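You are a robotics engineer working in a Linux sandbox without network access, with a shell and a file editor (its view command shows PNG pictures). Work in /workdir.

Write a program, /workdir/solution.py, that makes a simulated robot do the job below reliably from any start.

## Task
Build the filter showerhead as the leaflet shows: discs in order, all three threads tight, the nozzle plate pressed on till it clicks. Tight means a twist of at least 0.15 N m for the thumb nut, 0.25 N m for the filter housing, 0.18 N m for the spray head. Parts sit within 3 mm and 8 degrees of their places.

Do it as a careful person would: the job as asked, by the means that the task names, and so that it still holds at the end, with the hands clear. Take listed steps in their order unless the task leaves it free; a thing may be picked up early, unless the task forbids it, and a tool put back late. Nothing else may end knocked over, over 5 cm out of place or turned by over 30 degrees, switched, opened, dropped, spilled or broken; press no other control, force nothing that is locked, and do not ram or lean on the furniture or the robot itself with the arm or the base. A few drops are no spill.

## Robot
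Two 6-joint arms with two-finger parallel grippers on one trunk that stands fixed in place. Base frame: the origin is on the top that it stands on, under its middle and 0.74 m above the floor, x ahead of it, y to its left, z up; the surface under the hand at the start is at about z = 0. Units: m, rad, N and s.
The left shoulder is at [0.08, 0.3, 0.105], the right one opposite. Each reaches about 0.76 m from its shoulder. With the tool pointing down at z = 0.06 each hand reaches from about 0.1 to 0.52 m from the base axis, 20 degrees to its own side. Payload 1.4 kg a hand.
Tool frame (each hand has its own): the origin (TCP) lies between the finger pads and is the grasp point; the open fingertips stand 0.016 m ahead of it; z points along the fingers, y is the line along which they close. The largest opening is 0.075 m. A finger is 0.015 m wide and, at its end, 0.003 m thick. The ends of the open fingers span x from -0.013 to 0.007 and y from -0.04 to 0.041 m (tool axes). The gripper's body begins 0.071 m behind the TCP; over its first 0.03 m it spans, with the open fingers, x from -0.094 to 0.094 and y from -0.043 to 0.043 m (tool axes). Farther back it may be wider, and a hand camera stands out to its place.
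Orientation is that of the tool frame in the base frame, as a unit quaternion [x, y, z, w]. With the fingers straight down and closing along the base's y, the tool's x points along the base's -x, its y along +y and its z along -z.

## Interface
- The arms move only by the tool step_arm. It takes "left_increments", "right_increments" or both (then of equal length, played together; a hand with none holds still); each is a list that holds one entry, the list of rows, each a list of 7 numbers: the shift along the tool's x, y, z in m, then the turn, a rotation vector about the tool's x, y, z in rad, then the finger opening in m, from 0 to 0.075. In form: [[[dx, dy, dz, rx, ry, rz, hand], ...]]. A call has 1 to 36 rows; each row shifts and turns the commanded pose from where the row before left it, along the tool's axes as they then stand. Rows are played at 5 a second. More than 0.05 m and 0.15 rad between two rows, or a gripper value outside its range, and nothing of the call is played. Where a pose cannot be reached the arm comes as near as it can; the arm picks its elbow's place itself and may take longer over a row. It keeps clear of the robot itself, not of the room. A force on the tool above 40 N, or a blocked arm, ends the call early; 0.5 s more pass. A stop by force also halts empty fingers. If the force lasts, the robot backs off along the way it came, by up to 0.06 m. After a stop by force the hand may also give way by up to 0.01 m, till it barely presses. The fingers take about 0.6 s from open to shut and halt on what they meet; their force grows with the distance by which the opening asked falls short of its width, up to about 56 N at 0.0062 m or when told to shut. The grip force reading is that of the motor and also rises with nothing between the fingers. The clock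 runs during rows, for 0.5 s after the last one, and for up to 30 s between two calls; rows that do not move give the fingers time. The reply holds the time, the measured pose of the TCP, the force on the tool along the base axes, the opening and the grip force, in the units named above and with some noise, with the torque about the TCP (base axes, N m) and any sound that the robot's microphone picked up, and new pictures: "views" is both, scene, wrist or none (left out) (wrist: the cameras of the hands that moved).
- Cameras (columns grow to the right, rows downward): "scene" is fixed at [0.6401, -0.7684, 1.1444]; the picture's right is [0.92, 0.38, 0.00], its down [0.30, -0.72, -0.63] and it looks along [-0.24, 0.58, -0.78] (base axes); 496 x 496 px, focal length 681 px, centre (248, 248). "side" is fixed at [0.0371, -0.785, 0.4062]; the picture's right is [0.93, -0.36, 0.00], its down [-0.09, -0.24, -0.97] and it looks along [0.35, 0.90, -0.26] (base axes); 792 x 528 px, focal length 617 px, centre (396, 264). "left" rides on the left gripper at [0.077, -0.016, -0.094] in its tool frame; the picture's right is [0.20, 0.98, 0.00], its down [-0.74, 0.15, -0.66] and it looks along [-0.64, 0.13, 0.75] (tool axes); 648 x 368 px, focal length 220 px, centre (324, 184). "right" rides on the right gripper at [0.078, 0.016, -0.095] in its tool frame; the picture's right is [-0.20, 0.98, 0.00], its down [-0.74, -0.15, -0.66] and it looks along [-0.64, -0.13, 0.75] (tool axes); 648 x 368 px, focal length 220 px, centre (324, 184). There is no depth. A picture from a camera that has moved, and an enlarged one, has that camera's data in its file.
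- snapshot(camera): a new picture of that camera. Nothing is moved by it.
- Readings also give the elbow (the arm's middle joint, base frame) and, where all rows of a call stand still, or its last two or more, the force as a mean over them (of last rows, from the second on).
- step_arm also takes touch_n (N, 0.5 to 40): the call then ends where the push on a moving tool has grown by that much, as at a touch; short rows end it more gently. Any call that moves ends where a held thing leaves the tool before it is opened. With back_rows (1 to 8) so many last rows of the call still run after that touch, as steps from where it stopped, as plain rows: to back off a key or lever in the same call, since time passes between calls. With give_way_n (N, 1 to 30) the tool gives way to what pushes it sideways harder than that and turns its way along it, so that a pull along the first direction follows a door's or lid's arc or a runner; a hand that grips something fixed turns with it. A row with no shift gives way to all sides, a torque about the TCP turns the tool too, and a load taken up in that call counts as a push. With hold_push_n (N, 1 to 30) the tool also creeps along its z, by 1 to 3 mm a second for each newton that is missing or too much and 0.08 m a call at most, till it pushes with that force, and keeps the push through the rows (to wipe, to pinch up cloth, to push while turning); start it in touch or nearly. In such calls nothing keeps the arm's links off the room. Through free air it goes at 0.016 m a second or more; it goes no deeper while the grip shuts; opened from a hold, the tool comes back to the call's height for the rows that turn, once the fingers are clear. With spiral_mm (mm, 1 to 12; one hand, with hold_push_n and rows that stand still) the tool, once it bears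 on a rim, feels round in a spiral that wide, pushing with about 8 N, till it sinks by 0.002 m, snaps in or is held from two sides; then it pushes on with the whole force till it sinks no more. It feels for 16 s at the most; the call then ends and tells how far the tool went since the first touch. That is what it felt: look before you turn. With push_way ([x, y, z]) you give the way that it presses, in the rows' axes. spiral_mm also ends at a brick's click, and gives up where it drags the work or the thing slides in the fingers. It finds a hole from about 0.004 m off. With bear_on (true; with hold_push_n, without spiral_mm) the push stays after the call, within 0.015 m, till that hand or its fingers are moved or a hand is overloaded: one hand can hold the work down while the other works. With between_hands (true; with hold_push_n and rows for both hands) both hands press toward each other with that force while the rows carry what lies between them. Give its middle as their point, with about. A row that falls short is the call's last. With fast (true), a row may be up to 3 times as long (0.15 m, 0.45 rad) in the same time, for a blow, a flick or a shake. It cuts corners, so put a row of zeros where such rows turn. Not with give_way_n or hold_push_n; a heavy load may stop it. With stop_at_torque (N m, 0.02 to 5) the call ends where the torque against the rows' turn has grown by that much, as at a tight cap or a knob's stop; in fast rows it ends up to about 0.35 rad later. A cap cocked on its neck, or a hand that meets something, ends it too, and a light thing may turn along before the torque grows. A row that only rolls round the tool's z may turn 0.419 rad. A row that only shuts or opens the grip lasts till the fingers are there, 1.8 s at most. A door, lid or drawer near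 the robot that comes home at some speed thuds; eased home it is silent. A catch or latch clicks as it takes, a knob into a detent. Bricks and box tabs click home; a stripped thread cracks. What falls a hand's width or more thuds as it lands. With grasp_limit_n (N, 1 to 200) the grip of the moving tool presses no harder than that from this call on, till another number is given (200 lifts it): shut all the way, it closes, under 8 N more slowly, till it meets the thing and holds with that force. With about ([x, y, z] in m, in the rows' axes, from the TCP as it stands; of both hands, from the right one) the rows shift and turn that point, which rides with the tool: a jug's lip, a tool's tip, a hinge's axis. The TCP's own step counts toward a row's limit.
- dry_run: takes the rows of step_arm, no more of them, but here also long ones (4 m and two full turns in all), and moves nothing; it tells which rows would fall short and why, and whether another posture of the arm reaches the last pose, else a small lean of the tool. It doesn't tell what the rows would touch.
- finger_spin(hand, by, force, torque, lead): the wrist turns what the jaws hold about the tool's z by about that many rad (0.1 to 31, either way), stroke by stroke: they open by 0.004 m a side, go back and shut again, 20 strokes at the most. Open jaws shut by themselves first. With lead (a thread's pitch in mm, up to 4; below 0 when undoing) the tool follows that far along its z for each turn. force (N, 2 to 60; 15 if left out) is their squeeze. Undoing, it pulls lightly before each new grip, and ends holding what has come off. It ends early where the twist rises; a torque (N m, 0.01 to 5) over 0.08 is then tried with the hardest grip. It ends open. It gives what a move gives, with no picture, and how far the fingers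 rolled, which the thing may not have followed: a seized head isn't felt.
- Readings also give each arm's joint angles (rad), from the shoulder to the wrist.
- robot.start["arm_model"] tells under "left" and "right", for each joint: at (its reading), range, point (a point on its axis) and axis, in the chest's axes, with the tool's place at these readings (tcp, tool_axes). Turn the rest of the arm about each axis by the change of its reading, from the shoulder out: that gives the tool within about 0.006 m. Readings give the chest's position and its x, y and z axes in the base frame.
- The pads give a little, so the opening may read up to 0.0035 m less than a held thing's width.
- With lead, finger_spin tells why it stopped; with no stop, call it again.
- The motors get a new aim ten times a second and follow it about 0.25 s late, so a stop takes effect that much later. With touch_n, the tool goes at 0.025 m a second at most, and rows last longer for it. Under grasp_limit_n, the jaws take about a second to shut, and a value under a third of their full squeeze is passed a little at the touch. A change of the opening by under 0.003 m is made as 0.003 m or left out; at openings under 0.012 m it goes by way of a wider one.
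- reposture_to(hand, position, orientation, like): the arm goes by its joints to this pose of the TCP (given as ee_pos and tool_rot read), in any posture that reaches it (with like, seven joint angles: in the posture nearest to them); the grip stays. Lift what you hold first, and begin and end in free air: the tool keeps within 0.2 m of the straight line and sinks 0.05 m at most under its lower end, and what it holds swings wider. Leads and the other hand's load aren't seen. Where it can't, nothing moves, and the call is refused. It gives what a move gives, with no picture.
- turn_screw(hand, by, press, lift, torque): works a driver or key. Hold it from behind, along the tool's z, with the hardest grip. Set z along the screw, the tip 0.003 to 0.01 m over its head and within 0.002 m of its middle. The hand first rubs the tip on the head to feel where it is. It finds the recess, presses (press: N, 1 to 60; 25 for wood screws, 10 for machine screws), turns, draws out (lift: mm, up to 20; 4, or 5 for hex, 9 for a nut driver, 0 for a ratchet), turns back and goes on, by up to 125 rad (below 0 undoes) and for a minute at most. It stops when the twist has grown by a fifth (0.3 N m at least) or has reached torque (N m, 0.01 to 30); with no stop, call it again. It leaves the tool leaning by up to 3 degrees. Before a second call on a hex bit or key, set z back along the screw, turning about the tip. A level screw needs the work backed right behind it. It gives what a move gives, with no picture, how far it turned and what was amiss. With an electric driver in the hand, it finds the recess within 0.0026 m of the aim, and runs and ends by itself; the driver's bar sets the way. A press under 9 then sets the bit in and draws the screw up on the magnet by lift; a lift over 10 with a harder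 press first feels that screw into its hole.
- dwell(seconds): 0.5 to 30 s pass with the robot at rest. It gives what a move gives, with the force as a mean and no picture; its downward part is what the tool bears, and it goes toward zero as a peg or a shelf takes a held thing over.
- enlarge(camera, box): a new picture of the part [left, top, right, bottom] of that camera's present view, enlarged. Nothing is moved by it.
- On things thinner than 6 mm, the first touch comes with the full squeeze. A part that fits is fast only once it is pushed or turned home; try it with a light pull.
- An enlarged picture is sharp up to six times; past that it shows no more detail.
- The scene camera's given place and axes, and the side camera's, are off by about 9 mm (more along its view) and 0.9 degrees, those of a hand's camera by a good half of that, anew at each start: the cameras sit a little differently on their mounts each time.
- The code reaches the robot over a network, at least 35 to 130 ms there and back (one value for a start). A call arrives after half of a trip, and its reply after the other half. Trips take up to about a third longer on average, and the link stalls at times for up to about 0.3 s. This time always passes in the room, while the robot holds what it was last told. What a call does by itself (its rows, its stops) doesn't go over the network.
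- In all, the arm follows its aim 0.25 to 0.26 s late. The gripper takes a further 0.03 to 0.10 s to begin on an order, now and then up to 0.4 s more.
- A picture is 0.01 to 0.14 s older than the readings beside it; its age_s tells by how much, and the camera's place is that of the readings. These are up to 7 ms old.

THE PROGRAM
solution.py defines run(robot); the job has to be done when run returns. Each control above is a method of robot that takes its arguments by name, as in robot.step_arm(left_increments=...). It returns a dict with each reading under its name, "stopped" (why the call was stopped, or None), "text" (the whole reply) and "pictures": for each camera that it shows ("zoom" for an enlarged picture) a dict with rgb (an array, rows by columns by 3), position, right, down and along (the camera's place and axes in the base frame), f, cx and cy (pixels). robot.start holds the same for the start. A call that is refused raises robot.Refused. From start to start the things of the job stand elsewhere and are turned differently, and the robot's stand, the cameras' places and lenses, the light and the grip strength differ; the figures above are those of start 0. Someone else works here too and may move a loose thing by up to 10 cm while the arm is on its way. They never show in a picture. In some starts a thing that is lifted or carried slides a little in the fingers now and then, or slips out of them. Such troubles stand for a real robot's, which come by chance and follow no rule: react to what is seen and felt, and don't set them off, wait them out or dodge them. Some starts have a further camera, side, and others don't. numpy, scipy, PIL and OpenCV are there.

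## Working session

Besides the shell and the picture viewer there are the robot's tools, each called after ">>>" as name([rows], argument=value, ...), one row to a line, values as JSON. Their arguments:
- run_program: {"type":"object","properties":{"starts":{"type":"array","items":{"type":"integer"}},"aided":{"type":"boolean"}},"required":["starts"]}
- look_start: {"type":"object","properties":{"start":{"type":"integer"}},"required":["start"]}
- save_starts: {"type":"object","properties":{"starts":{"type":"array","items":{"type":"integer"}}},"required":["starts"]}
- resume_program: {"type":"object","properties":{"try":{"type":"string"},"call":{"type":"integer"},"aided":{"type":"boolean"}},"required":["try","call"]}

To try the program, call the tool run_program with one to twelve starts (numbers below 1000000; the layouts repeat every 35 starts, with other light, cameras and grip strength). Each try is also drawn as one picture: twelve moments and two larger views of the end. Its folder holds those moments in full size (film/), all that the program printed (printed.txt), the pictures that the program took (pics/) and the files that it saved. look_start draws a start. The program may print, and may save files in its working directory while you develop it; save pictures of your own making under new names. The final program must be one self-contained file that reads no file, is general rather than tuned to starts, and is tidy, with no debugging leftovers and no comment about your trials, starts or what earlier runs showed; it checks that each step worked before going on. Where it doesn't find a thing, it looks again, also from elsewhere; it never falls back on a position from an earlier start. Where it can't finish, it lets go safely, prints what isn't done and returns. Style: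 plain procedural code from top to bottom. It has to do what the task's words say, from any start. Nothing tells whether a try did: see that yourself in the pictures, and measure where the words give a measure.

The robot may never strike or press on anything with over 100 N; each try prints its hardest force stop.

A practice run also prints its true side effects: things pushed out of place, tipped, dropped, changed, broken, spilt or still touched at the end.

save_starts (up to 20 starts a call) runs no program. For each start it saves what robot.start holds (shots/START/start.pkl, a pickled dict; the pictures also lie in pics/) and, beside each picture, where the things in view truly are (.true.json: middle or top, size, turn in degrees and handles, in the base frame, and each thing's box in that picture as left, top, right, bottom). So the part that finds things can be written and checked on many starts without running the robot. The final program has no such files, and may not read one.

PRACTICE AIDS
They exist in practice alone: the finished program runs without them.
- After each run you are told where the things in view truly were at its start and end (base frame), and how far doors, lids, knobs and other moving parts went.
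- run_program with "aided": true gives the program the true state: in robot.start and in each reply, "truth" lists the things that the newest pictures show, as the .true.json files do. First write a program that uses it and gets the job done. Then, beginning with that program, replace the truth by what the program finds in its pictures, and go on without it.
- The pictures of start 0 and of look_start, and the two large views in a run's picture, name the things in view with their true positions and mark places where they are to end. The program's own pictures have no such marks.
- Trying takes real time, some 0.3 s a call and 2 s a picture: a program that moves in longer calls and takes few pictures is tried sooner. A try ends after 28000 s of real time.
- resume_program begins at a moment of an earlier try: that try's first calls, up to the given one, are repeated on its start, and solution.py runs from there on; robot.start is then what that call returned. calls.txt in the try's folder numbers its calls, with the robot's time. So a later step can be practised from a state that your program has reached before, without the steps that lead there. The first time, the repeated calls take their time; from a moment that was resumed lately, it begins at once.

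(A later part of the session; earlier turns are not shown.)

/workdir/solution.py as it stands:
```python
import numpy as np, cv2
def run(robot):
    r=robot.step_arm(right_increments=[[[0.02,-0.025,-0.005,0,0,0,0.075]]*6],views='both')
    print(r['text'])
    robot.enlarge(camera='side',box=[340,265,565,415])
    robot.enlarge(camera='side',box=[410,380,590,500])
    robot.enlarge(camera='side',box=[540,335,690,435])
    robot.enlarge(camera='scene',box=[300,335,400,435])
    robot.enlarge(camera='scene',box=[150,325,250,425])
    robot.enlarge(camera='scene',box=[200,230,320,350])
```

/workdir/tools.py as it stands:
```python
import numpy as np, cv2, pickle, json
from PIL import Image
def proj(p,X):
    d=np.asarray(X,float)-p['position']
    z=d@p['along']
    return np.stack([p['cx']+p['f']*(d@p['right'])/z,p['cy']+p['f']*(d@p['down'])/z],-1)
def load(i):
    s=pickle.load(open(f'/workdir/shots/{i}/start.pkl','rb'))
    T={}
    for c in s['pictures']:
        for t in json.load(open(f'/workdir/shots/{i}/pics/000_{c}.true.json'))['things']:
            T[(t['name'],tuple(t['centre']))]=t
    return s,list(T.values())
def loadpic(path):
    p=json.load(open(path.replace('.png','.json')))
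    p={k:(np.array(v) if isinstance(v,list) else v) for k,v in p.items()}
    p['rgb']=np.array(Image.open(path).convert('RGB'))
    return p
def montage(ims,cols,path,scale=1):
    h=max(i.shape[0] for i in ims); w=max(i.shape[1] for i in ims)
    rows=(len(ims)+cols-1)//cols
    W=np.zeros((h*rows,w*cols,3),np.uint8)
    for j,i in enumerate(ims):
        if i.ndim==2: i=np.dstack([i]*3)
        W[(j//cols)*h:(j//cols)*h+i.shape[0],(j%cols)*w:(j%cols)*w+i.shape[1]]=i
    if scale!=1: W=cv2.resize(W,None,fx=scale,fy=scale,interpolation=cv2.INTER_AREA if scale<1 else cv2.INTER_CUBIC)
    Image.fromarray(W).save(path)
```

View /workdir/pics/m.png

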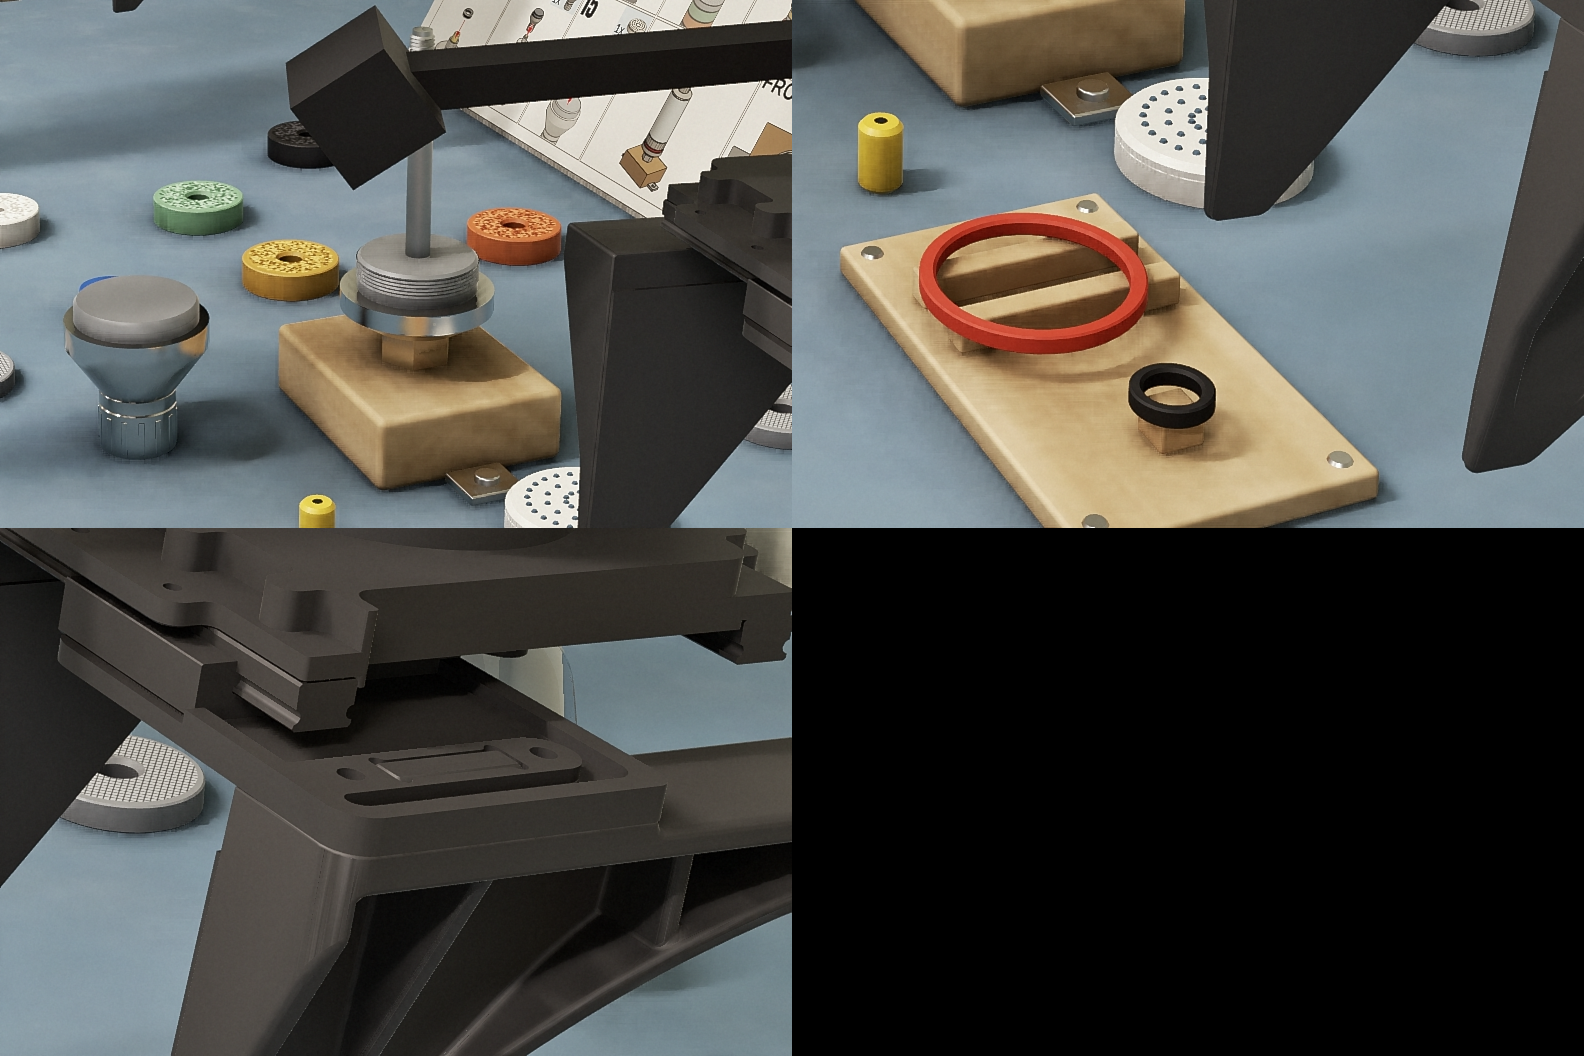

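View /workdir/pics/m2.png

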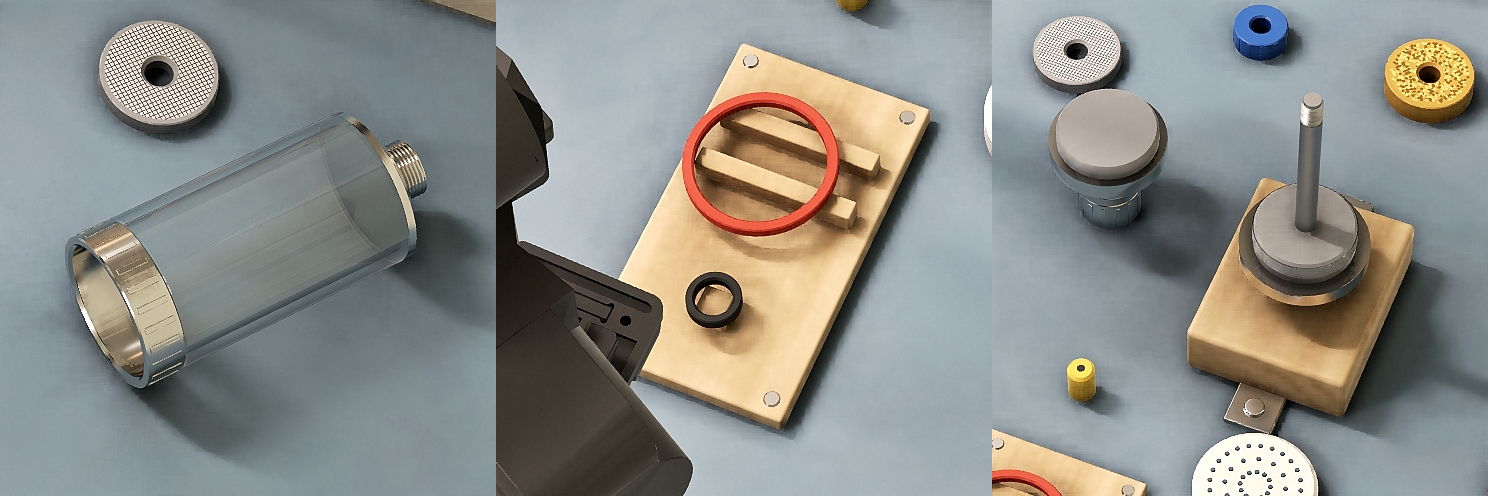

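```bash
cd /workdir; cat >> tools.py <<'E'
def ray(p,uv):
    d=p['along']+p['right']*(uv[0]-p['cx'])/p['f']+p['down']*(uv[1]-p['cy'])/p['f']
    return d/np.linalg.norm(d)
def onz(p,uv,z):
    d=ray(p,uv); return p['position']+d*(z-p['position'][2])/d[2]
def tri(obs):
    A=0;b=0
    for p,uv in obs:
        d=ray(p,uv); M=np.eye(3)-np.outer(d,d); A=A+M; b=b+M@p['position']
    return np.linalg.solve(A,b)
E
python3 - <<'E'
from tools import *
np.set_printoptions(precision=4,suppress=True)
a=loadpic('runs/006_start0/pics/002_zoom.png'); b=loadpic('runs/006_start0/pics/007_zoom.png')
print('rodtop',tri([(a,(422,30)),(b,(320,100))]),'rodbase',tri([(a,(418,253)),(b,(314,226))]))
print('copper top',tri([(a,(291,258)),(b,(438,73))]),' true .422 .104 .013')
print('spray top',tri([(a,(136,298)),(b,(116,128))]),' true .299 -.025 .062')
print('lim top',tri([(a,(317,501)),(b,(89,368))]),' true .33 -.131 .02')
for i in range(35):
    s,T=load(i)
    m=s['arm_model']
    if i<4:
      for h in m: print(i,h,np.round(m[h]['point'][0],4),m[h]['axis'][0],m[h]['at'],s['chest position'], s['pictures'][h]['f'])
    print(i,s['pictures']['scene']['position'],s['pictures']['scene']['f'],s['pictures']['left']['f'],s['pictures']['right']['f'])
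E
```

```text
rodtop [ 0.4049 -0.053   0.1826] rodbase [ 0.4053 -0.0539  0.0904]
copper top [0.4164 0.0994 0.0305]  true .422 .104 .013
spray top [ 0.295  -0.027   0.0774]  true .299 -.025 .062
lim top [ 0.3258 -0.1333  0.0362]  true .33 -.131 .02
0 left [ 0.06    0.3    -0.0409] [0.0, 0.0, -1.0] [0.0082, 0.42935, 0.0, 1.34443, 1.39085, 1.56905, 0.01117] [-0.0001, -0.0001, 0.1048] 219.8
0 right [ 0.06   -0.3    -0.0409] [0.0, 0.0, 1.0] [0.0082, 0.42569, 0.0, 1.28491, 1.42489, 1.56329, 0.00855] [-0.0001, -0.0001, 0.1048] 219.8
0 [ 0.6401 -0.7684  1.1444] 681.4 219.8 219.8
1 left [ 0.06    0.3    -0.0409] [0.0, 0.0, -1.0] [0.0082, 0.43389, 0.0, 1.32715, 1.38509, 1.56312, 0.00925] [-0.0001, -0.0001, 0.1051] 219.8
1 right [ 0.06   -0.3    -0.0409] [0.0, 0.0, 1.0] [0.0096, 0.44488, 0.0, 1.28543, 1.42558, 1.56416, 0.0096] [-0.0001, -0.0001, 0.1051] 219.8
1 [-0.6652 -1.2468  1.156 ] 681.4 219.8 219.8
2 left [ 0.06    0.3    -0.0409] [0.0, 0.0, -1.0] [0.00942, 0.43197, 0.0, 1.3158, 1.40115, 1.56312, 0.0089] [0.0, 0.0, 0.1051] 219.8
2 right [ 0.06   -0.3    -0.0409] [0.0, 0.0, 1.0] [0.00838, 0.44454, 0.0, 1.28701, 1.4289, 1.56312, 0.01065] [0.0, 0.0, 0.1051] 219.8
2 [0.6976 0.6789 1.1902] 681.4 219.8 219.8
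3 left [ 0.06    0.3    -0.0409] [0.0, 0.0, -1.0] [0.00942, 0.43232, 0.0, 1.35839, 1.35315, 1.56434, 0.01065] [-0.0001, 0.0001, 0.1049] 219.8
3 right [ 0.06   -0.3    -0.0409] [0.0, 0.0, 1.0] [0.00925, 0.44349, 0.0, 1.28893, 1.42367, 1.56364, 0.01065] [-0.0001, 0.0001, 0.1049] 219.8
3 [-0.2141 -0.2046  0.9408] 530.7 219.8 219.8
4 [-0.02    0.8828  1.0864] 681.4 219.8 219.8
5 [-0.0616  1.0456  1.4565] 681.4 219.8 219.8
6 [-0.7696 -0.3839  0.8413] 681.4 219.8 219.8
7 [-0.5359  1.1186  1.2455] 681.4 219.8 219.8
8 [-0.6824 -0.2918  0.8908] 613.1 219.8 219.8
9 [-0.0615  0.5221  1.0144] 480.5 219.8 219.8
10 [-0.2822 -0.2902  0.8304] 646.8 219.8 219.8
11 [0.6839 0.9175 1.0908] 681.4 219.8 219.8
12 [-0.0506 -0.3525  0.9872] 669.9 219.8 219.8
13 [-0.1446 -0.7286  1.2446] 657.5 219.8 219.8
14 [0.0047 0.6387 0.8688] 452.4 219.8 219.8
15 [ 0.4567 -0.7473  0.8857] 532.1 219.8 219.8
16 [0.9914 0.2118 0.8721] 488.6 219.8 219.8
17 [ 0.0058 -0.0191  1.147 ] 557.5 219.8 219.8
18 [-0.1179 -0.47    0.9214] 557.6 219.8 219.8
19 [-0.6624 -1.0638  1.2687] 681.4 219.8 219.8
20 [-0.071   0.8381  1.5607] 681.4 219.8 219.8
21 [-0.5307 -1.0935  1.28  ] 681.4 219.8 219.8
22 [-0.6399 -1.2246  1.1066] 681.4 219.8 219.8
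23 [-0.3261 -0.6914  0.7097] 614.0 219.8 219.8
24 [-0.2437 -0.5265  0.7255] 474.2 219.8 219.8
25 [-0.2698 -0.1989  0.693 ] 624.6 219.8 219.8
26 [-0.2348 -0.3135  0.8877] 541.2 219.8 219.8
27 [-0.8887  1.4527  1.4452] 681.4 219.8 219.8
28 [-0.3636 -0.22    0.7415] 507.5 219.8 219.8
29 [-0.1912 -0.5427  0.7268] 554.5 219.8 219.8
30 [-0.3821  0.0272  0.6782] 468.0 219.8 219.8
31 [ 0.1503 -0.8912  1.2431] 681.4 219.8 219.8
32 [-0.2656  0.7934  1.262 ] 680.8 219.8 219.8
33 [-0.4185  1.2725  1.2653] 681.4 219.8 219.8
34 [0.6411 0.4831 0.9919] 489.3 219.8 219.8
```

```bash
cd /workdir; cat > kin.py <<'E'
import numpy as np
def Rx(a): c,s=np.cos(a),np.sin(a); return np.array([[1,0,0],[0,c,-s],[0,s,c]])
def Ry(a): c,s=np.cos(a),np.sin(a); return np.array([[c,0,s],[0,1,0],[-s,0,c]])
def Rz(a): c,s=np.cos(a),np.sin(a); return np.array([[c,-s,0],[s,c,0],[0,0,1]])
SIDE={'left':1,'right':-1}
LO=np.array([-2.583,-1.536,0.035,-1.536,-1.536,-2.059]); HI=np.array([3.019,2.059,3.054,1.536,1.536,2.059])
def canon(h,j):
    s=SIDE[h]
    return np.array([-s*j[0],j[1],j[3],j[4],-s*(j[5]-np.pi/2),-s*j[6]])
def fk(h,q):
    p=np.array([0.06,0.3*SIDE[h],0.105]); R=Rz(q[0]); p=p+R@[0.02,0,0]
    R=R@Ry(q[1]); p=p+R@[0,0,0.264]
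    R=R@Ry(q[2]); p=p+R@[-0.06,0,0.245]
    R=R@Ry(q[3]); p=p+R@[0,0,0.074]
    R=R@Rx(q[4])@Rz(q[5]); p=p+R@[0.044,0,0.1663]
    return p,R
def ik(h,p,R):
    W=p-R@[0.044,0,0.1663]-np.array([0.06,0.3*SIDE[h],0.105])
    psi=np.arctan2(W[1],W[0]); M=Rz(psi).T@R
    g=-np.arcsin(M[1,2]); ph=np.arctan2(M[0,2],M[2,2]); 
    if ph<-1: ph+=2*np.pi
    ro=np.arctan2(M[1,0],M[1,1])
    r=np.hypot(W[0],W[1])-0.02-0.074*np.sin(ph); z=W[2]-0.074*np.cos(ph)
    a=0.264;b=np.hypot(0.06,0.245);d=np.hypot(r,z)
    c=(d*d-a*a-b*b)/(2*a*b)
    if abs(c)>1: return None
    e=np.arccos(c); q1=np.arctan2(r,z)-np.arctan2(b*np.sin(e),a+b*np.cos(e)); q2=e+np.arctan2(0.06,0.245)
    return np.array([psi,q1,q2,ph-q1-q2,g,ro])
def margin(h,p,R):
    q=ik(h,p,R)
    if q is None: return -1
    return min((q-LO)[1:].min(),(HI-q)[1:].min(),q[2]-0.5)
def tool(al,th): return Rz(al)@Ry(np.pi-th)
E
python3 - <<'E'
from tools import *
from kin import *
from scipy.spatial.transform import Rotation as Ro
np.set_printoptions(precision=4,suppress=True)
s,T=load(3)
for h in SIDE:
    q=canon(h,s['arm_model'][h]['at']); p,R=fk(h,q); print(p,s[h+'_ee_pos'],'\n',R.T,'\n',np.array(s['arm_model'][h]['tool_axes']), ik(h,p,R)-q)
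print(fk('right',canon('right',[-0.508, 0.119, 0.0, 1.567, 1.452, 1.573, -0.508])))
def rng(h,p,th):
    al=np.arange(-180,180,5); b=np.arctan2(p[1]-0.3*SIDE[h],p[0]-0.06)
    ok=np.array([margin(h,p,tool(b+np.radians(a),np.radians(th)))>0.05 for a in al])
    out=[];st=None
    for a,o in zip(list(al)+[180],list(ok)+[False]):
        if o and st is None: st=a
        if not o and st is not None: out.append((int(st),int(a-5))); st=None
    return out
for xy in [(0.41,-0.05),(0.41,0.05),(0.3,0.07)]:
  for z in [0.08,0.16,0.2,0.25,0.29]:
    print(xy,z,' | '.join(f"{th}:{rng('right',np.array([*xy,z]),th)}" for th in [-80,-60,-45,-30,0,15,30,45,60,90]))
E
```

```text
[0.3982 0.2953 0.1096] [0.3982, 0.2952, 0.1097] 
 [[-1.     -0.0012  0.0023]
 [-0.0012  1.     -0.0064]
 [-0.0023 -0.0064 -1.    ]] 
 [[-1.     -0.0014  0.0024]
 [-0.0014  1.     -0.0064]
 [-0.0024 -0.0064 -1.    ]] [ 0. -0.  0. -0.  0.  0.]
[ 0.3972 -0.2952  0.1236] [0.3973, -0.2953, 0.1237] 
 [[-0.9999  0.0014  0.0146]
 [ 0.0015  1.      0.007 ]
 [-0.0146  0.007  -0.9999]] 
 [[-0.9999  0.0014  0.0145]
 [ 0.0015  1.      0.0071]
 [-0.0145  0.0071 -0.9999]] [ 0. -0.  0.  0. -0.  0.]
(array([ 0.2801, -0.4475,  0.1582]), array([[-1.    ,  0.    ,  0.0021],
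       [ 0.    ,  1.    , -0.0037],
       [-0.0021, -0.0037, -1.    ]]))
(0.41, -0.05) 0.08 -80:[(-115, -110), (110, 115)] | -60:[(-125, -100), (100, 125)] | -45:[(-125, -95), (95, 125)] | -30:[(-125, -90), (90, 125)] | 0:[(-120, -40), (40, 120)] | 15:[(-110, 110)] | 30:[(-90, 90)] | 45:[(-85, 85)] | 60:[(-80, 80)] | 90:[(-60, 60)]
(0.41, -0.05) 0.16 -80:[(-115, -110), (110, 115)] | -60:[(-125, -105), (105, 125)] | -45:[(-125, -105), (105, 125)] | -30:[(-125, -105), (105, 125)] | 0:[] | 15:[(-35, 35)] | 30:[(-65, 65)] | 45:[(-70, 70)] | 60:[(-70, 70)] | 90:[(-60, 60)]
(0.41, -0.05) 0.2 -80:[(-115, -110), (110, 115)] | -60:[(-125, -110), (110, 125)] | -45:[(-125, -110), (110, 125)] | -30:[(-125, -115), (115, 125)] | 0:[] | 15:[] | 30:[(-50, 50)] | 45:[(-65, 65)] | 60:[(-70, 70)] | 90:[(-60, 60)]
(0.41, -0.05) 0.25 -80:[(-115, -115), (115, 115)] | -60:[(-125, -115), (115, 125)] | -45:[(-125, -120), (120, 125)] | -30:[] | 0:[] | 15:[] | 30:[(-20, 20)] | 45:[(-55, 55)] | 60:[(-60, 60)] | 90:[(-60, 60)]
(0.41, -0.05) 0.29 -80:[(-115, -115), (115, 115)] | -60:[(-125, -120), (120, 125)] | -45:[(-125, -125), (125, 125)] | -30:[] | 0:[] | 15:[] | 30:[] | 45:[(-40, 40)] | 60:[(-55, 55)] | 90:[(-60, 60)]
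(0.41, 0.05) 0.08 -80:[(-110, -110), (110, 110)] | -60:[(-120, -105), (105, 120)] | -45:[(-120, -100), (100, 120)] | -30:[(-125, -100), (100, 125)] | 0:[] | 15:[(-40, 40)] | 30:[(-75, 75)] | 45:[(-75, 75)] | 60:[(-75, 75)] | 90:[(-65, 65)]
(0.41, 0.05) 0.16 -80:[(-110, -110), (110, 110)] | -60:[(-120, -110), (110, 120)] | -45:[(-120, -110), (110, 120)] | -30:[(-125, -115), (115, 125)] | 0:[] | 15:[] | 30:[(-45, 45)] | 45:[(-65, 65)] | 60:[(-70, 70)] | 90:[(-65, 65)]
(0.41, 0.05) 0.2 -80:[(-110, -110), (110, 110)] | -60:[(-120, -110), (110, 120)] | -45:[(-120, -115), (115, 120)] | -30:[(-125, -125), (125, 125)] | 0:[] | 15:[] | 30:[(0, 0)] | 45:[(-55, 55)] | 60:[(-65, 65)] | 90:[(-65, 65)]
(0.41, 0.05) 0.25 -80:[(-110, -110), (110, 110)] | -60:[(-120, -115), (115, 120)] | -45:[] | -30:[] | 0:[] | 15:[] | 30:[] | 45:[(-35, 35)] | 60:[(-55, 55)] | 90:[(-65, 65)]
(0.41, 0.05) 0.29 -80:[] | -60:[(-120, -120), (120, 120)] | -45:[] | -30:[] | 0:[] | 15:[] | 30:[] | 45:[] | 60:[(-45, 45)] | 90:[(-65, 65)]
(0.3, 0.07) 0.08 -80:[(-115, -110), (110, 115)] | -60:[(-120, -100), (100, 120)] | -45:[(-125, -95), (95, 125)] | -30:[(-125, -90), (90, 125)] | 0:[(-120, -60), (60, 120)] | 15:[(-100, 100)] | 30:[(-90, 90)] | 45:[(-85, 85)] | 60:[(-80, 80)] | 90:[(-60, 60)]
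(0.3, 0.07) 0.16 -80:[(-115, -110), (110, 115)] | -60:[(-120, -105), (105, 120)] | -45:[(-125, -105), (105, 125)] | -30:[(-125, -110), (110, 125)] | 0:[] | 15:[(-20, 20)] | 30:[(-65, 65)] | 45:[(-70, 70)] | 60:[(-70, 70)] | 90:[(-60, 60)]
(0.3, 0.07) 0.2 -80:[(-115, -110), (110, 115)] | -60:[(-120, -110), (110, 120)] | -45:[(-125, -110), (110, 125)] | -30:[(-125, -120), (120, 125)] | 0:[] | 15:[] | 30:[(-50, 50)] | 45:[(-65, 65)] | 60:[(-70, 70)] | 90:[(-60, 60)]
(0.3, 0.07) 0.25 -80:[(-115, -115), (115, 115)] | -60:[(-120, -115), (115, 120)] | -45:[(-125, -120), (120, 125)] | -30:[] | 0:[] | 15:[] | 30:[(-15, 15)] | 45:[(-50, 50)] | 60:[(-60, 60)] | 90:[(-60, 60)]
(0.3, 0.07) 0.29 -80:[(-115, -115), (115, 115)] | -60:[(-120, -120), (120, 120)] | -45:[(-125, -125), (125, 125)] | -30:[] | 0:[] | 15:[] | 30:[] | 45:[(-40, 40)] | 60:[(-55, 55)] | 90:[(-60, 60)]
```

```bash
cd /workdir; cat > explib.py <<'E'
import pickle, time
import cv2
from scipy.spatial.transform import Rotation as Ro
np.set_printoptions(precision=4,suppress=True,linewidth=200)
LOG=[]
G={}
def call(name,**kw):
    r=getattr(G['robot'],name)(**kw)
    G['n']+=1
    LOG.append((G['n'],name,kw,{k:v for k,v in r.items() if k!='pictures'},{c:{a:b for a,b in p.items() if a!='rgb'} for c,p in r.get('pictures',{}).items()}))
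    if 'left_ee_pos' in r: G['r']=r
    if r.get('stopped'): print('STOPPED',G['n'],r['stopped'])
    return r
def read(h):
    r=G['r']; return np.array(r[h+'_ee_pos']),Ro.from_quat(r[h+'_tool_rot']).as_matrix()
def init(robot):
    G.update(robot=robot,r=robot.start,n=0)
    G['cmd']={h:read(h) for h in SIDE}; G['open']={h:robot.start[h+'_gripper_width'] for h in SIDE}
def rows_to(h,p,R,w=None,step=0.04,rs=0.13,pad=0):
    p0,R0=G['cmd'][h]; p=np.array(p,float)
    if w is not None: G['open'][h]=w
    rv=Ro.from_matrix(R0.T@R).as_rotvec()
    n=int(max(1,np.ceil(np.linalg.norm(p-p0)/step),np.ceil(np.linalg.norm(rv)/rs)))
    rows=[];Rc=R0
    for i in range(n):
        rows.append([*map(float,Rc.T@(p-p0)/n),*map(float,rv/n),G['open'][h]])
        Rc=Rc@Ro.from_rotvec(rv/n).as_matrix()
    rows+=[[0]*6+[G['open'][h]]]*pad
    G['cmd'][h]=(p,R)
    return rows
def go(h,p,R,w=None,step=0.04,pad=0,**kw):
    rows=rows_to(h,p,R,w,step,pad=pad)
    while len(rows)>36:
        call('step_arm',**{h+'_increments':[rows[:36]]}); rows=rows[36:]
    return call('step_arm',**{h+'_increments':[rows]},**kw)
def err(h):
    p,R=read(h); pc,Rc=G['cmd'][h]
    return f"dp {np.round((p-pc)*1000,1)} dr {np.round(np.degrees(Ro.from_matrix(R@Rc.T).as_rotvec()),2)} F {G['r'][h+'_ft_force']} M {G['r'][h+'_moment']} w {G['r'][h+'_gripper_width']} g {G['r'][h+'_grasp_force']} t {G['r']['t']}"
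def save(): pickle.dump(LOG,open('log.pkl','wb'))
rad=np.radians
E
cat > e1.py <<'E'
def run(robot):
    init(robot); h='left'
    t0=time.time()
    print(call('dry_run',left_increments=[[[0,0,-0.3,0,0,0,0.075]]])['text'])
    go(h,*G['cmd'][h]); print('zero',err(h))
    go(h,[0.36,0.15,0.2],tool(rad(-25),rad(35))); print('far',err(h))
    go(h,*G['cmd'][h],pad=4); print('zero',err(h))
    for ax in range(3):
        for sg in (1,-1):
            for i in range(8):
                p,R=G['cmd'][h]; go(h,p+np.eye(3)[ax]*0.001*sg,R); print(ax,sg,read(h)[0]*1000,err(h))
    print('real',time.time()-t0); t0=time.time()
    for p,a,t in [((0.36,0.15,0.2),-25,35),((0.3,0.2,0.15),-20,0),((0.3,0.2,0.08),-20,0),((0.3,0.2,0.08),30,0),((0.3,0.2,0.08),-70,0),((0.3,0.2,0.08),-20,30),((0.36,0.1,0.08),0,30),((0.45,0.2,0.08),-20,30),((0.45,0.2,0.08),-20,0),((0.4,0.3,0.08),-70,0),((0.4,0.3,0.1),-70,30),((0.4,0.3,0.15),-70,45),((0.3,0.15,0.15),0,45),((0.25,0.25,0.15),-20,15),((0.25,0.25,0.1),-20,-15),((0.3,0.2,0.15),-20,0)]:
        print('margin',round(margin(h,np.array(p),tool(rad(a),rad(t))),2),end=' ')
        r=go(h,p,tool(rad(a),rad(t)),pad=2,views='wrist'); print(G['n'],p,a,t,err(h))
    print('real',time.time()-t0)
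    save()
E
cat kin.py explib.py e1.py > solution.py
```

```text
(no output)
```

>>> run_program(starts=[0])

```text
start 0: the program ran to its end; ended at 78 s after 68 calls; force stops 0; side effects: none; picture: runs/007_start0/film.png
truly, at the start (base frame, m): housing seal middle [0.332, -0.222, 0.019], turned -85.0 degrees; mesh screen middle [0.548, -0.107, 0.004], turned 136.0 degrees; copper filter disc middle [0.422, 0.104, 0.007], turned -140.0 degrees; calcium filter disc middle [0.309, 0.22, 0.007], turned 124.0 degrees; carbon filter disc middle [0.504, 0.269, 0.007], turned 155.0 degrees; clay filter disc middle [0.542, 0.103, 0.007], turned 165.0 degrees; zeolite filter disc middle [0.411, 0.199, 0.007], turned 30.0 degrees; mesh screen middle [0.247, 0.054, 0.004], turned -2.0 degrees; flow limiter middle [0.33, -0.131, 0.01], turned 85.0 degrees; rubber washer middle [0.34, -0.28, 0.02], turned -90.0 degrees; thumb nut middle [0.33, 0.102, 0.007], turned -65.0 degrees; filter housing middle [0.605, -0.172, 0.029], turned 79.0 degrees; spray head middle [0.299, -0.025, 0.031], turned 76.0 degrees; nozzle plate middle [0.427, -0.155, 0.007], turned -76.0 degrees; leaflet middle [0.715, 0.176, 0.133], turned -90.0 degrees
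truly, at the end (base frame, m): housing seal middle [0.332, -0.222, 0.019], turned -85.0 degrees; mesh screen middle [0.548, -0.107, 0.004], turned 136.0 degrees; copper filter disc middle [0.422, 0.104, 0.007], turned -140.0 degrees; calcium filter disc middle [0.309, 0.22, 0.007], turned 124.0 degrees; carbon filter disc middle [0.504, 0.269, 0.007], turned 155.0 degrees; clay filter disc middle [0.542, 0.103, 0.007], turned 165.0 degrees; zeolite filter disc middle [0.411, 0.199, 0.007], turned 30.0 degrees; mesh screen middle [0.247, 0.054, 0.004], turned -2.0 degrees; flow limiter middle [0.33, -0.131, 0.01], turned 85.0 degrees; rubber washer middle [0.34, -0.28, 0.02], turned -90.0 degrees; thumb nut middle [0.33, 0.102, 0.007], turned -65.0 degrees; filter housing middle [0.605, -0.172, 0.029], turned 79.0 degrees; spray head middle [0.299, -0.025, 0.031], turned 76.0 degrees; nozzle plate middle [0.427, -0.155, 0.007], turned -76.0 degrees; leaflet middle [0.715, 0.176, 0.133], turned -90.0 degrees
, -0.02, 0.02] w 0.075 g 0.0 t 43.3
2 -1 [359.8 150.2 200.7] dp [-0.2  0.2  0.7] dr [ 0.08  0.41 -0.31] F [1.3, -1.0, 1.3] M [0.02, 0.0, -0.02] w 0.075 g 0.1 t 44.1
real 23.429877996444702
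margin 0.6 53 (0.36, 0.15, 0.2) -25 35 dp [-0.2  0.2  0.7] dr [ 0.08  0.41 -0.31] F [-0.4, -0.8, 1.1] M [-0.01, 0.05, -0.01] w 0.075 g 0.1 t 45.4
margin 0.11 54 (0.3, 0.2, 0.15) -20 0 dp [-2.2  0.6  1.2] dr [ 0.62 -0.46 -0.62] F [-1.3, 0.2, -0.6] M [-0.01, -0.02, -0.05] w 0.075 g 0.1 t 47.4
margin 0.39 55 (0.3, 0.2, 0.08) -20 0 dp [1.8 0.3 6.1] dr [ 0.09 -0.83 -0.04] F [-0.7, -1.4, 0.0] M [0.05, 0.0, 0.01] w 0.075 g 0.1 t 48.8
margin 0.4 56 (0.3, 0.2, 0.08) 30 0 dp [ 0.3 -0.6 -0.6] dr [ 0.19  0.17 -0.82] F [2.0, -0.4, -0.3] M [0.05, 0.01, -0.02] w 0.075 g 0.2 t 51.2
margin 0.4 57 (0.3, 0.2, 0.08) -70 0 dp [ 1.9  0.6 -0.9] dr [0.17 0.44 0.78] F [1.3, -0.5, 0.3] M [0.01, 0.01, 0.01] w 0.075 g 0.1 t 55.1
margin 0.72 58 (0.3, 0.2, 0.08) -20 30 dp [-0.5 -1.1  0.7] dr [ 0.05  0.53 -0.77] F [1.3, -1.8, 0.4] M [0.04, 0.03, -0.01] w 0.075 g 0.0 t 57.7
margin 0.85 59 (0.36, 0.1, 0.08) 0 30 dp [-1.2  1.2  1.4] dr [-0.13 -0.02 -0.39] F [0.1, 0.1, -0.3] M [0.03, -0.01, -0.04] w 0.075 g 0.1 t 59.3
margin 0.94 60 (0.45, 0.2, 0.08) -20 30 dp [-4.2  3.1 -1. ] dr [0.2  0.34 0.37] F [-1.4, 0.2, -0.1] M [0.01, 0.06, 0.03] w 0.075 g 0.0 t 61.1
margin 0.14 61 (0.45, 0.2, 0.08) -20 0 dp [-1.3  1.9  3. ] dr [-0.15 -0.21 -0.04] F [-1.3, 1.1, 0.3] M [0.01, -0.03, -0.01] w 0.075 g 0.0 t 63.2
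margin 0.34 62 (0.4, 0.3, 0.08) -70 0 dp [ 3.2 -0.1 -0.8] dr [0.17 0.44 0.27] F [0.7, 0.0, -0.4] M [0.0, -0.03, -0.02] w 0.075 g 0.1 t 65.6
margin 0.43 63 (0.4, 0.3, 0.1) -70 30 dp [ 0.5  1.2 -0.9] dr [0.45 0.56 0.02] F [1.0, 0.5, 0.9] M [0.01, 0.01, 0.02] w 0.075 g 0.0 t 67.6
margin 0.27 64 (0.4, 0.3, 0.15) -70 45 dp [-2.4  0.7 -5. ] dr [ 0.35  1.03 -0.03] F [-0.2, -0.7, 0.2] M [0.02, 0.03, 0.03] w 0.075 g 0.0 t 69.2
margin 0.79 65 (0.3, 0.15, 0.15) 0 45 dp [-0.4  0.7 -1.6] dr [ 0.24  0.08 -0.27] F [-0.8, 1.0, -1.2] M [0.01, 0.01, -0.02] w 0.075 g 0.1 t 72.2
margin 0.3 66 (0.25, 0.25, 0.15) -20 15 dp [-0.3  0.2 -2.1] dr [0.31 0.13 0.18] F [-0.8, 0.0, -0.3] M [0.01, -0.02, -0.01] w 0.075 g 0.1 t 74.3
margin 0.13 67 (0.25, 0.25, 0.1) -20 -15 dp [-1.7  2.4  0.3] dr [-0.24 -0.13 -0.19] F [0.4, 0.3, -0.3] M [-0.04, -0.01, 0.04] w 0.075 g 0.1 t 76.3
margin 0.11 68 (0.3, 0.2, 0.15) -20 0 dp [-1.7  2.4 -1.1] dr [-0.04 -0.23 -0.17] F [-1.5, 0.9, -1.3] M [-0.02, 0.01, -0.01] w 0.075 g 0.0 t 77.9
real 22.64333963394165
```

```bash
cd /workdir; cat runs/007_start0/printed.txt
```

```text
left hand would fall short: row 1 (row 1: joint 4 at its end (1 is at the shoulder); short by 0.266 m and 0.0 rad; no clear posture reaches the last pose from here)
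zero dp [ 0.  -0.2  0. ] dr [-0.   -0.   -0.11] F [0.3, 0.7, 0.2] M [0.0, 0.01, 0.01] w 0.075 g 0.2 t 0.9
far dp [-1.  -0.8 -0.7] dr [ 0.02  0.65 -0.36] F [1.1, 0.4, 0.2] M [0.04, 0.02, 0.0] w 0.075 g 0.0 t 2.8
zero dp [-1.1 -1.1 -0.7] dr [-0.09  0.67 -0.39] F [0.2, -0.2, 0.9] M [-0.02, 0.04, -0.03] w 0.075 g 0.1 t 4.6
0 1 [359.3 149.4 199.3] dp [-1.7 -0.6 -0.7] dr [ 0.02  0.65 -0.36] F [0.2, -0.2, 0.0] M [-0.01, -0.01, 0.0] w 0.075 g 0.2 t 5.6
0 1 [359.4 149.5 199.2] dp [-2.6 -0.5 -0.8] dr [-0.01  0.66 -0.25] F [-0.2, -0.2, 0.1] M [0.01, 0.0, 0.01] w 0.075 g 0.1 t 6.4
0 1 [359.8 149.5 199.3] dp [-3.2 -0.5 -0.7] dr [-0.04  0.7  -0.12] F [-1.0, -0.9, 0.5] M [-0.01, 0.04, -0.01] w 0.075 g 0.0 t 7.2
0 1 [359.9 149.5 199.3] dp [-4.1 -0.5 -0.7] dr [-0.04  0.7  -0.12] F [0.1, -0.2, 0.0] M [0.01, -0.03, -0.04] w 0.075 g 0.2 t 8.0
0 1 [360.  150.1 199.1] dp [-5.   0.1 -0.9] dr [-0.01  0.66 -0.25] F [-0.1, 0.4, -0.6] M [0.01, 0.01, -0.01] w 0.075 g 0.1 t 8.8
0 1 [361.1 149.9 198.4] dp [-4.9 -0.1 -1.6] dr [ 0.09  0.78 -0.1 ] F [-1.3, 0.4, -0.2] M [-0.03, 0.02, -0.02] w 0.075 g 0.0 t 9.6
0 1 [362.1 150.2 198.4] dp [-4.9  0.2 -1.6] dr [ 0.09  0.78 -0.1 ] F [-1.1, 0.4, 0.4] M [-0.01, 0.01, 0.01] w 0.075 g 0.1 t 10.5
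0 1 [362.8 150.2 198.4] dp [-5.2  0.2 -1.6] dr [ 0.09  0.78 -0.1 ] F [-0.5, 0.2, -0.9] M [-0.02, 0.02, 0.02] w 0.075 g 0.2 t 11.3
0 -1 [362.7 150.1 198.4] dp [-4.3  0.1 -1.6] dr [ 0.09  0.78 -0.1 ] F [-1.6, -0.3, -0.7] M [0.0, 0.01, -0.02] w 0.075 g 0.0 t 12.2
0 -1 [362.7 150.1 198.4] dp [-3.3  0.1 -1.6] dr [ 0.09  0.78 -0.1 ] F [-0.4, 1.0, -1.1] M [0.01, 0.06, -0.02] w 0.075 g 0.1 t 13.0
0 -1 [362.2 149.9 198.3] dp [-2.8 -0.1 -1.7] dr [ 0.15  0.88 -0.21] F [0.0, -0.4, -0.4] M [0.01, 0.01, 0.02] w 0.075 g 0.1 t 13.8
0 -1 [362.3 150.1 198.3] dp [-1.7  0.1 -1.7] dr [ 0.15  0.88 -0.21] F [0.1, 0.7, -0.2] M [-0.01, 0.01, 0.0] w 0.075 g 0.0 t 14.6
0 -1 [362.  149.7 198.3] dp [-1.  -0.3 -1.7] dr [ 0.13  0.78 -0.2 ] F [0.2, 0.3, -0.2] M [0.0, -0.02, 0.01] w 0.075 g 0.1 t 15.4
0 -1 [361.7 149.3 198.8] dp [-0.3 -0.7 -1.2] dr [ 0.1   0.67 -0.2 ] F [1.4, -0.2, 1.3] M [0.03, 0.0, -0.04] w 0.075 g 0.0 t 16.2
0 -1 [361.4 149.4 198.7] dp [ 0.4 -0.6 -1.3] dr [ 0.1   0.67 -0.2 ] F [0.8, -0.2, 0.5] M [0.01, 0.04, 0.01] w 0.075 g 0.0 t 17.1
0 -1 [360.5 149.8 199.1] dp [ 0.5 -0.2 -0.9] dr [ 0.13  0.63 -0.33] F [0.5, -0.8, 0.5] M [0.01, 0.01, -0.03] w 0.075 g 0.0 t 17.9
1 1 [360.9 150.5 198.9] dp [ 0.9 -0.5 -1.1] dr [ 0.09  0.64 -0.22] F [0.4, 0.6, 1.0] M [0.01, 0.01, 0.01] w 0.075 g 0.0 t 18.7
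1 1 [361.1 150.9 198.9] dp [ 1.1 -1.1 -1.1] dr [ 0.09  0.64 -0.22] F [1.6, -0.9, 0.9] M [0.0, -0.03, 0.0] w 0.075 g 0.0 t 19.5
1 1 [361.  151.  198.9] dp [ 1.  -2.  -1.1] dr [ 0.07  0.68 -0.09] F [0.4, -1.3, -0.1] M [0.0, 0.01, 0.0] w 0.075 g 0.0 t 20.4
1 1 [360.7 151.7 199.1] dp [ 0.7 -2.3 -0.9] dr [ 0.07  0.68 -0.09] F [0.3, -0.9, 0.8] M [0.01, 0.04, -0.02] w 0.075 g 0.0 t 21.2
1 1 [361.3 153.2 199. ] dp [ 1.3 -1.8 -1. ] dr [0.22 0.53 0.09] F [0.2, 0.0, -0.4] M [-0.02, 0.01, 0.04] w 0.075 g 0.1 t 22.2
1 1 [361.2 154.2 199.2] dp [ 1.2 -1.8 -0.8] dr [0.22 0.53 0.09] F [1.2, -0.5, 1.1] M [0.03, -0.01, 0.01] w 0.075 g 0.2 t 23.0
1 1 [361.5 155.6 199.8] dp [ 1.5 -1.4 -0.2] dr [0.17 0.43 0.21] F [-0.5, -0.4, 0.4] M [-0.02, 0.03, -0.04] w 0.075 g 0.1 t 23.9
1 1 [361.2 157.2 198.6] dp [ 1.2 -0.8 -1.4] dr [0.19 0.54 0.2 ] F [1.8, 0.0, 1.2] M [0.0, 0.0, -0.01] w 0.075 g 0.1 t 24.7
1 -1 [361.  156.8 198.6] dp [ 1.  -0.2 -1.4] dr [0.22 0.53 0.09] F [0.1, -0.6, 0.5] M [0.01, 0.03, 0.01] w 0.075 g 0.0 t 25.5
1 -1 [360.8 156.4 198.6] dp [ 0.8  0.4 -1.4] dr [0.22 0.53 0.09] F [0.4, 0.7, -0.3] M [0.01, 0.03, 0.0] w 0.075 g 0.1 t 26.3
1 -1 [360.4 156.  198.8] dp [ 0.4  1.  -1.2] dr [ 0.26  0.52 -0.01] F [0.8, -1.2, -0.1] M [0.01, 0.03, 0.01] w 0.075 g 0.1 t 27.1
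1 -1 [360.2 154.9 198.6] dp [ 0.2  0.9 -1.4] dr [ 0.28  0.48 -0.14] F [-0.1, 0.3, 0.0] M [-0.01, 0.02, -0.01] w 0.075 g 0.1 t 27.9
1 -1 [359.6 154.1 199.1] dp [-0.4  1.1 -0.9] dr [ 0.21  0.5  -0.29] F [0.0, 0.7, -0.2] M [0.01, 0.01, -0.04] w 0.075 g 0.2 t 28.7
1 -1 [359.3 153.4 198.6] dp [-0.7  1.4 -1.4] dr [ 0.21  0.5  -0.29] F [0.2, 1.2, -1.7] M [-0.04, 0.02, -0.02] w 0.075 g 0.1 t 29.5
1 -1 [358.7 152.  198.8] dp [-1.3  1.  -1.2] dr [ 0.16  0.62 -0.43] F [-0.4, 0.9, -0.8] M [0.0, -0.03, 0.0] w 0.075 g 0.2 t 30.3
1 -1 [358.7 152.  198.8] dp [-1.3  2.  -1.2] dr [ 0.16  0.62 -0.43] F [-0.2, -0.1, -0.6] M [0.01, 0.01, 0.0] w 0.075 g 0.1 t 31.1
2 1 [358.7 152.  198.9] dp [-1.3  2.  -2.1] dr [ 0.16  0.62 -0.43] F [-0.4, 0.1, 0.7] M [-0.01, -0.01, -0.02] w 0.075 g 0.0 t 32.0
2 1 [358.7 150.8 200.1] dp [-1.3  0.8 -1.9] dr [ 0.11  0.37 -0.44] F [-1.4, -0.5, -1.3] M [-0.03, -0.01, 0.0] w 0.075 g 0.0 t 32.8
2 1 [359.4 150.3 201.7] dp [-0.6  0.3 -1.3] dr [-0.05  0.18 -0.46] F [-0.4, 1.1, -0.8] M [0.0, -0.02, -0.06] w 0.075 g 0.0 t 33.6
2 1 [359.2 150.4 202.5] dp [-0.8  0.4 -1.5] dr [-0.05  0.18 -0.46] F [-0.4, 1.3, -0.9] M [0.02, -0.03, -0.02] w 0.075 g 0.2 t 34.4
2 1 [359.  150.4 203.7] dp [-1.   0.4 -1.3] dr [-0.05  0.18 -0.46] F [-0.2, 0.6, -0.8] M [-0.01, -0.03, -0.03] w 0.075 g 0.1 t 35.2
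2 1 [359.2 150.4 205. ] dp [-0.8  0.4 -1. ] dr [-0.08  0.04 -0.48] F [-0.1, 0.5, -0.1] M [-0.01, -0.01, -0.03] w 0.075 g 0.0 t 36.0
2 1 [359.7 150.1 206.3] dp [-0.3  0.1 -0.7] dr [-0.08  0.04 -0.48] F [-1.0, 0.4, -0.7] M [-0.03, 0.0, -0.02] w 0.075 g 0.1 t 36.8
2 1 [360.2 150.2 207.5] dp [ 0.2  0.2 -0.5] dr [-0.1   0.08 -0.35] F [-0.7, 0.8, -0.4] M [-0.01, -0.01, 0.01] w 0.075 g 0.1 t 37.6
2 -1 [360.1 150.  207.5] dp [0.1 0.  0.5] dr [-0.1   0.08 -0.35] F [-0.2, -0.1, -1.0] M [-0.02, 0.01, -0.02] w 0.075 g 0.1 t 38.4
2 -1 [360.2 150.1 207.5] dp [0.2 0.1 1.5] dr [-0.1   0.08 -0.35] F [0.6, 0.3, -0.9] M [0.01, 0.0, 0.03] w 0.075 g 0.1 t 39.3
2 -1 [360.2 150.  207.5] dp [0.2 0.  2.5] dr [-0.1   0.08 -0.35] F [0.1, 0.0, 0.5] M [-0.02, 0.03, -0.01] w 0.075 g 0.1 t 40.1
2 -1 [360.2 150.1 207.3] dp [0.2 0.1 3.3] dr [-0.1   0.08 -0.35] F [0.1, -0.2, 0.3] M [0.0, 0.01, 0.0] w 0.075 g 0.0 t 40.9
2 -1 [359.7 150.4 205.7] dp [-0.3  0.4  2.7] dr [ 0.03  0.17 -0.32] F [1.1, -0.3, 0.6] M [-0.01, 0.01, 0.0] w 0.075 g 0.1 t 41.7
2 -1 [360.  150.4 205.2] dp [0.  0.4 3.2] dr [ 0.03  0.17 -0.32] F [0.6, -0.8, 1.1] M [0.0, 0.02, -0.03] w 0.075 g 0.2 t 42.5
2 -1 [359.7 150.3 203. ] dp [-0.3  0.3  2. ] dr [ 0.05  0.27 -0.33] F [0.1, -0.9, 0.3] M [0.03, -0.02, 0.02] w 0.075 g 0.0 t 43.3
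2 -1 [359.8 150.2 200.7] dp [-0.2  0.2  0.7] dr [ 0.08  0.41 -0.31] F [1.3, -1.0, 1.3] M [0.02, 0.0, -0.02] w 0.075 g 0.1 t 44.1
real 23.429877996444702
margin 0.6 53 (0.36, 0.15, 0.2) -25 35 dp [-0.2  0.2  0.7] dr [ 0.08  0.41 -0.31] F [-0.4, -0.8, 1.1] M [-0.01, 0.05, -0.01] w 0.075 g 0.1 t 45.4
margin 0.11 54 (0.3, 0.2, 0.15) -20 0 dp [-2.2  0.6  1.2] dr [ 0.62 -0.46 -0.62] F [-1.3, 0.2, -0.6] M [-0.01, -0.02, -0.05] w 0.075 g 0.1 t 47.4
margin 0.39 55 (0.3, 0.2, 0.08) -20 0 dp [1.8 0.3 6.1] dr [ 0.09 -0.83 -0.04] F [-0.7, -1.4, 0.0] M [0.05, 0.0, 0.01] w 0.075 g 0.1 t 48.8
margin 0.4 56 (0.3, 0.2, 0.08) 30 0 dp [ 0.3 -0.6 -0.6] dr [ 0.19  0.17 -0.82] F [2.0, -0.4, -0.3] M [0.05, 0.01, -0.02] w 0.075 g 0.2 t 51.2
margin 0.4 57 (0.3, 0.2, 0.08) -70 0 dp [ 1.9  0.6 -0.9] dr [0.17 0.44 0.78] F [1.3, -0.5, 0.3] M [0.01, 0.01, 0.01] w 0.075 g 0.1 t 55.1
margin 0.72 58 (0.3, 0.2, 0.08) -20 30 dp [-0.5 -1.1  0.7] dr [ 0.05  0.53 -0.77] F [1.3, -1.8, 0.4] M [0.04, 0.03, -0.01] w 0.075 g 0.0 t 57.7
margin 0.85 59 (0.36, 0.1, 0.08) 0 30 dp [-1.2  1.2  1.4] dr [-0.13 -0.02 -0.39] F [0.1, 0.1, -0.3] M [0.03, -0.01, -0.04] w 0.075 g 0.1 t 59.3
margin 0.94 60 (0.45, 0.2, 0.08) -20 30 dp [-4.2  3.1 -1. ] dr [0.2  0.34 0.37] F [-1.4, 0.2, -0.1] M [0.01, 0.06, 0.03] w 0.075 g 0.0 t 61.1
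margin 0.14 61 (0.45, 0.2, 0.08) -20 0 dp [-1.3  1.9  3. ] dr [-0.15 -0.21 -0.04] F [-1.3, 1.1, 0.3] M [0.01, -0.03, -0.01] w 0.075 g 0.0 t 63.2
margin 0.34 62 (0.4, 0.3, 0.08) -70 0 dp [ 3.2 -0.1 -0.8] dr [0.17 0.44 0.27] F [0.7, 0.0, -0.4] M [0.0, -0.03, -0.02] w 0.075 g 0.1 t 65.6
margin 0.43 63 (0.4, 0.3, 0.1) -70 30 dp [ 0.5  1.2 -0.9] dr [0.45 0.56 0.02] F [1.0, 0.5, 0.9] M [0.01, 0.01, 0.02] w 0.075 g 0.0 t 67.6
margin 0.27 64 (0.4, 0.3, 0.15) -70 45 dp [-2.4  0.7 -5. ] dr [ 0.35  1.03 -0.03] F [-0.2, -0.7, 0.2] M [0.02, 0.03, 0.03] w 0.075 g 0.0 t 69.2
margin 0.79 65 (0.3, 0.15, 0.15) 0 45 dp [-0.4  0.7 -1.6] dr [ 0.24  0.08 -0.27] F [-0.8, 1.0, -1.2] M [0.01, 0.01, -0.02] w 0.075 g 0.1 t 72.2
margin 0.3 66 (0.25, 0.25, 0.15) -20 15 dp [-0.3  0.2 -2.1] dr [0.31 0.13 0.18] F [-0.8, 0.0, -0.3] M [0.01, -0.02, -0.01] w 0.075 g 0.1 t 74.3
margin 0.13 67 (0.25, 0.25, 0.1) -20 -15 dp [-1.7  2.4  0.3] dr [-0.24 -0.13 -0.19] F [0.4, 0.3, -0.3] M [-0.04, -0.01, 0.04] w 0.075 g 0.1 t 76.3
margin 0.11 68 (0.3, 0.2, 0.15) -20 0 dp [-1.7  2.4 -1.1] dr [-0.04 -0.23 -0.17] F [-1.5, 0.9, -1.3] M [-0.02, 0.01, -0.01] w 0.075 g 0.0 t 77.9
real 22.64333963394165
```

```bash
cd /workdir; python3 - <<'E'
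from tools import *
import glob
fs=sorted(glob.glob('runs/007_start0/pics/*left.png')); print([f[-12:-9] for f in fs])
montage([loadpic(f)['rgb'] for f in [fs[i] for i in (1,2,3,6,7,11,12,13,15)]],3,'pics/m.png')
E
```

```text
['000', '060', '062', '063', '064', '066', '067', '069', '070', '071', '073', '074', '075', '077', '078', '080', '081']
```

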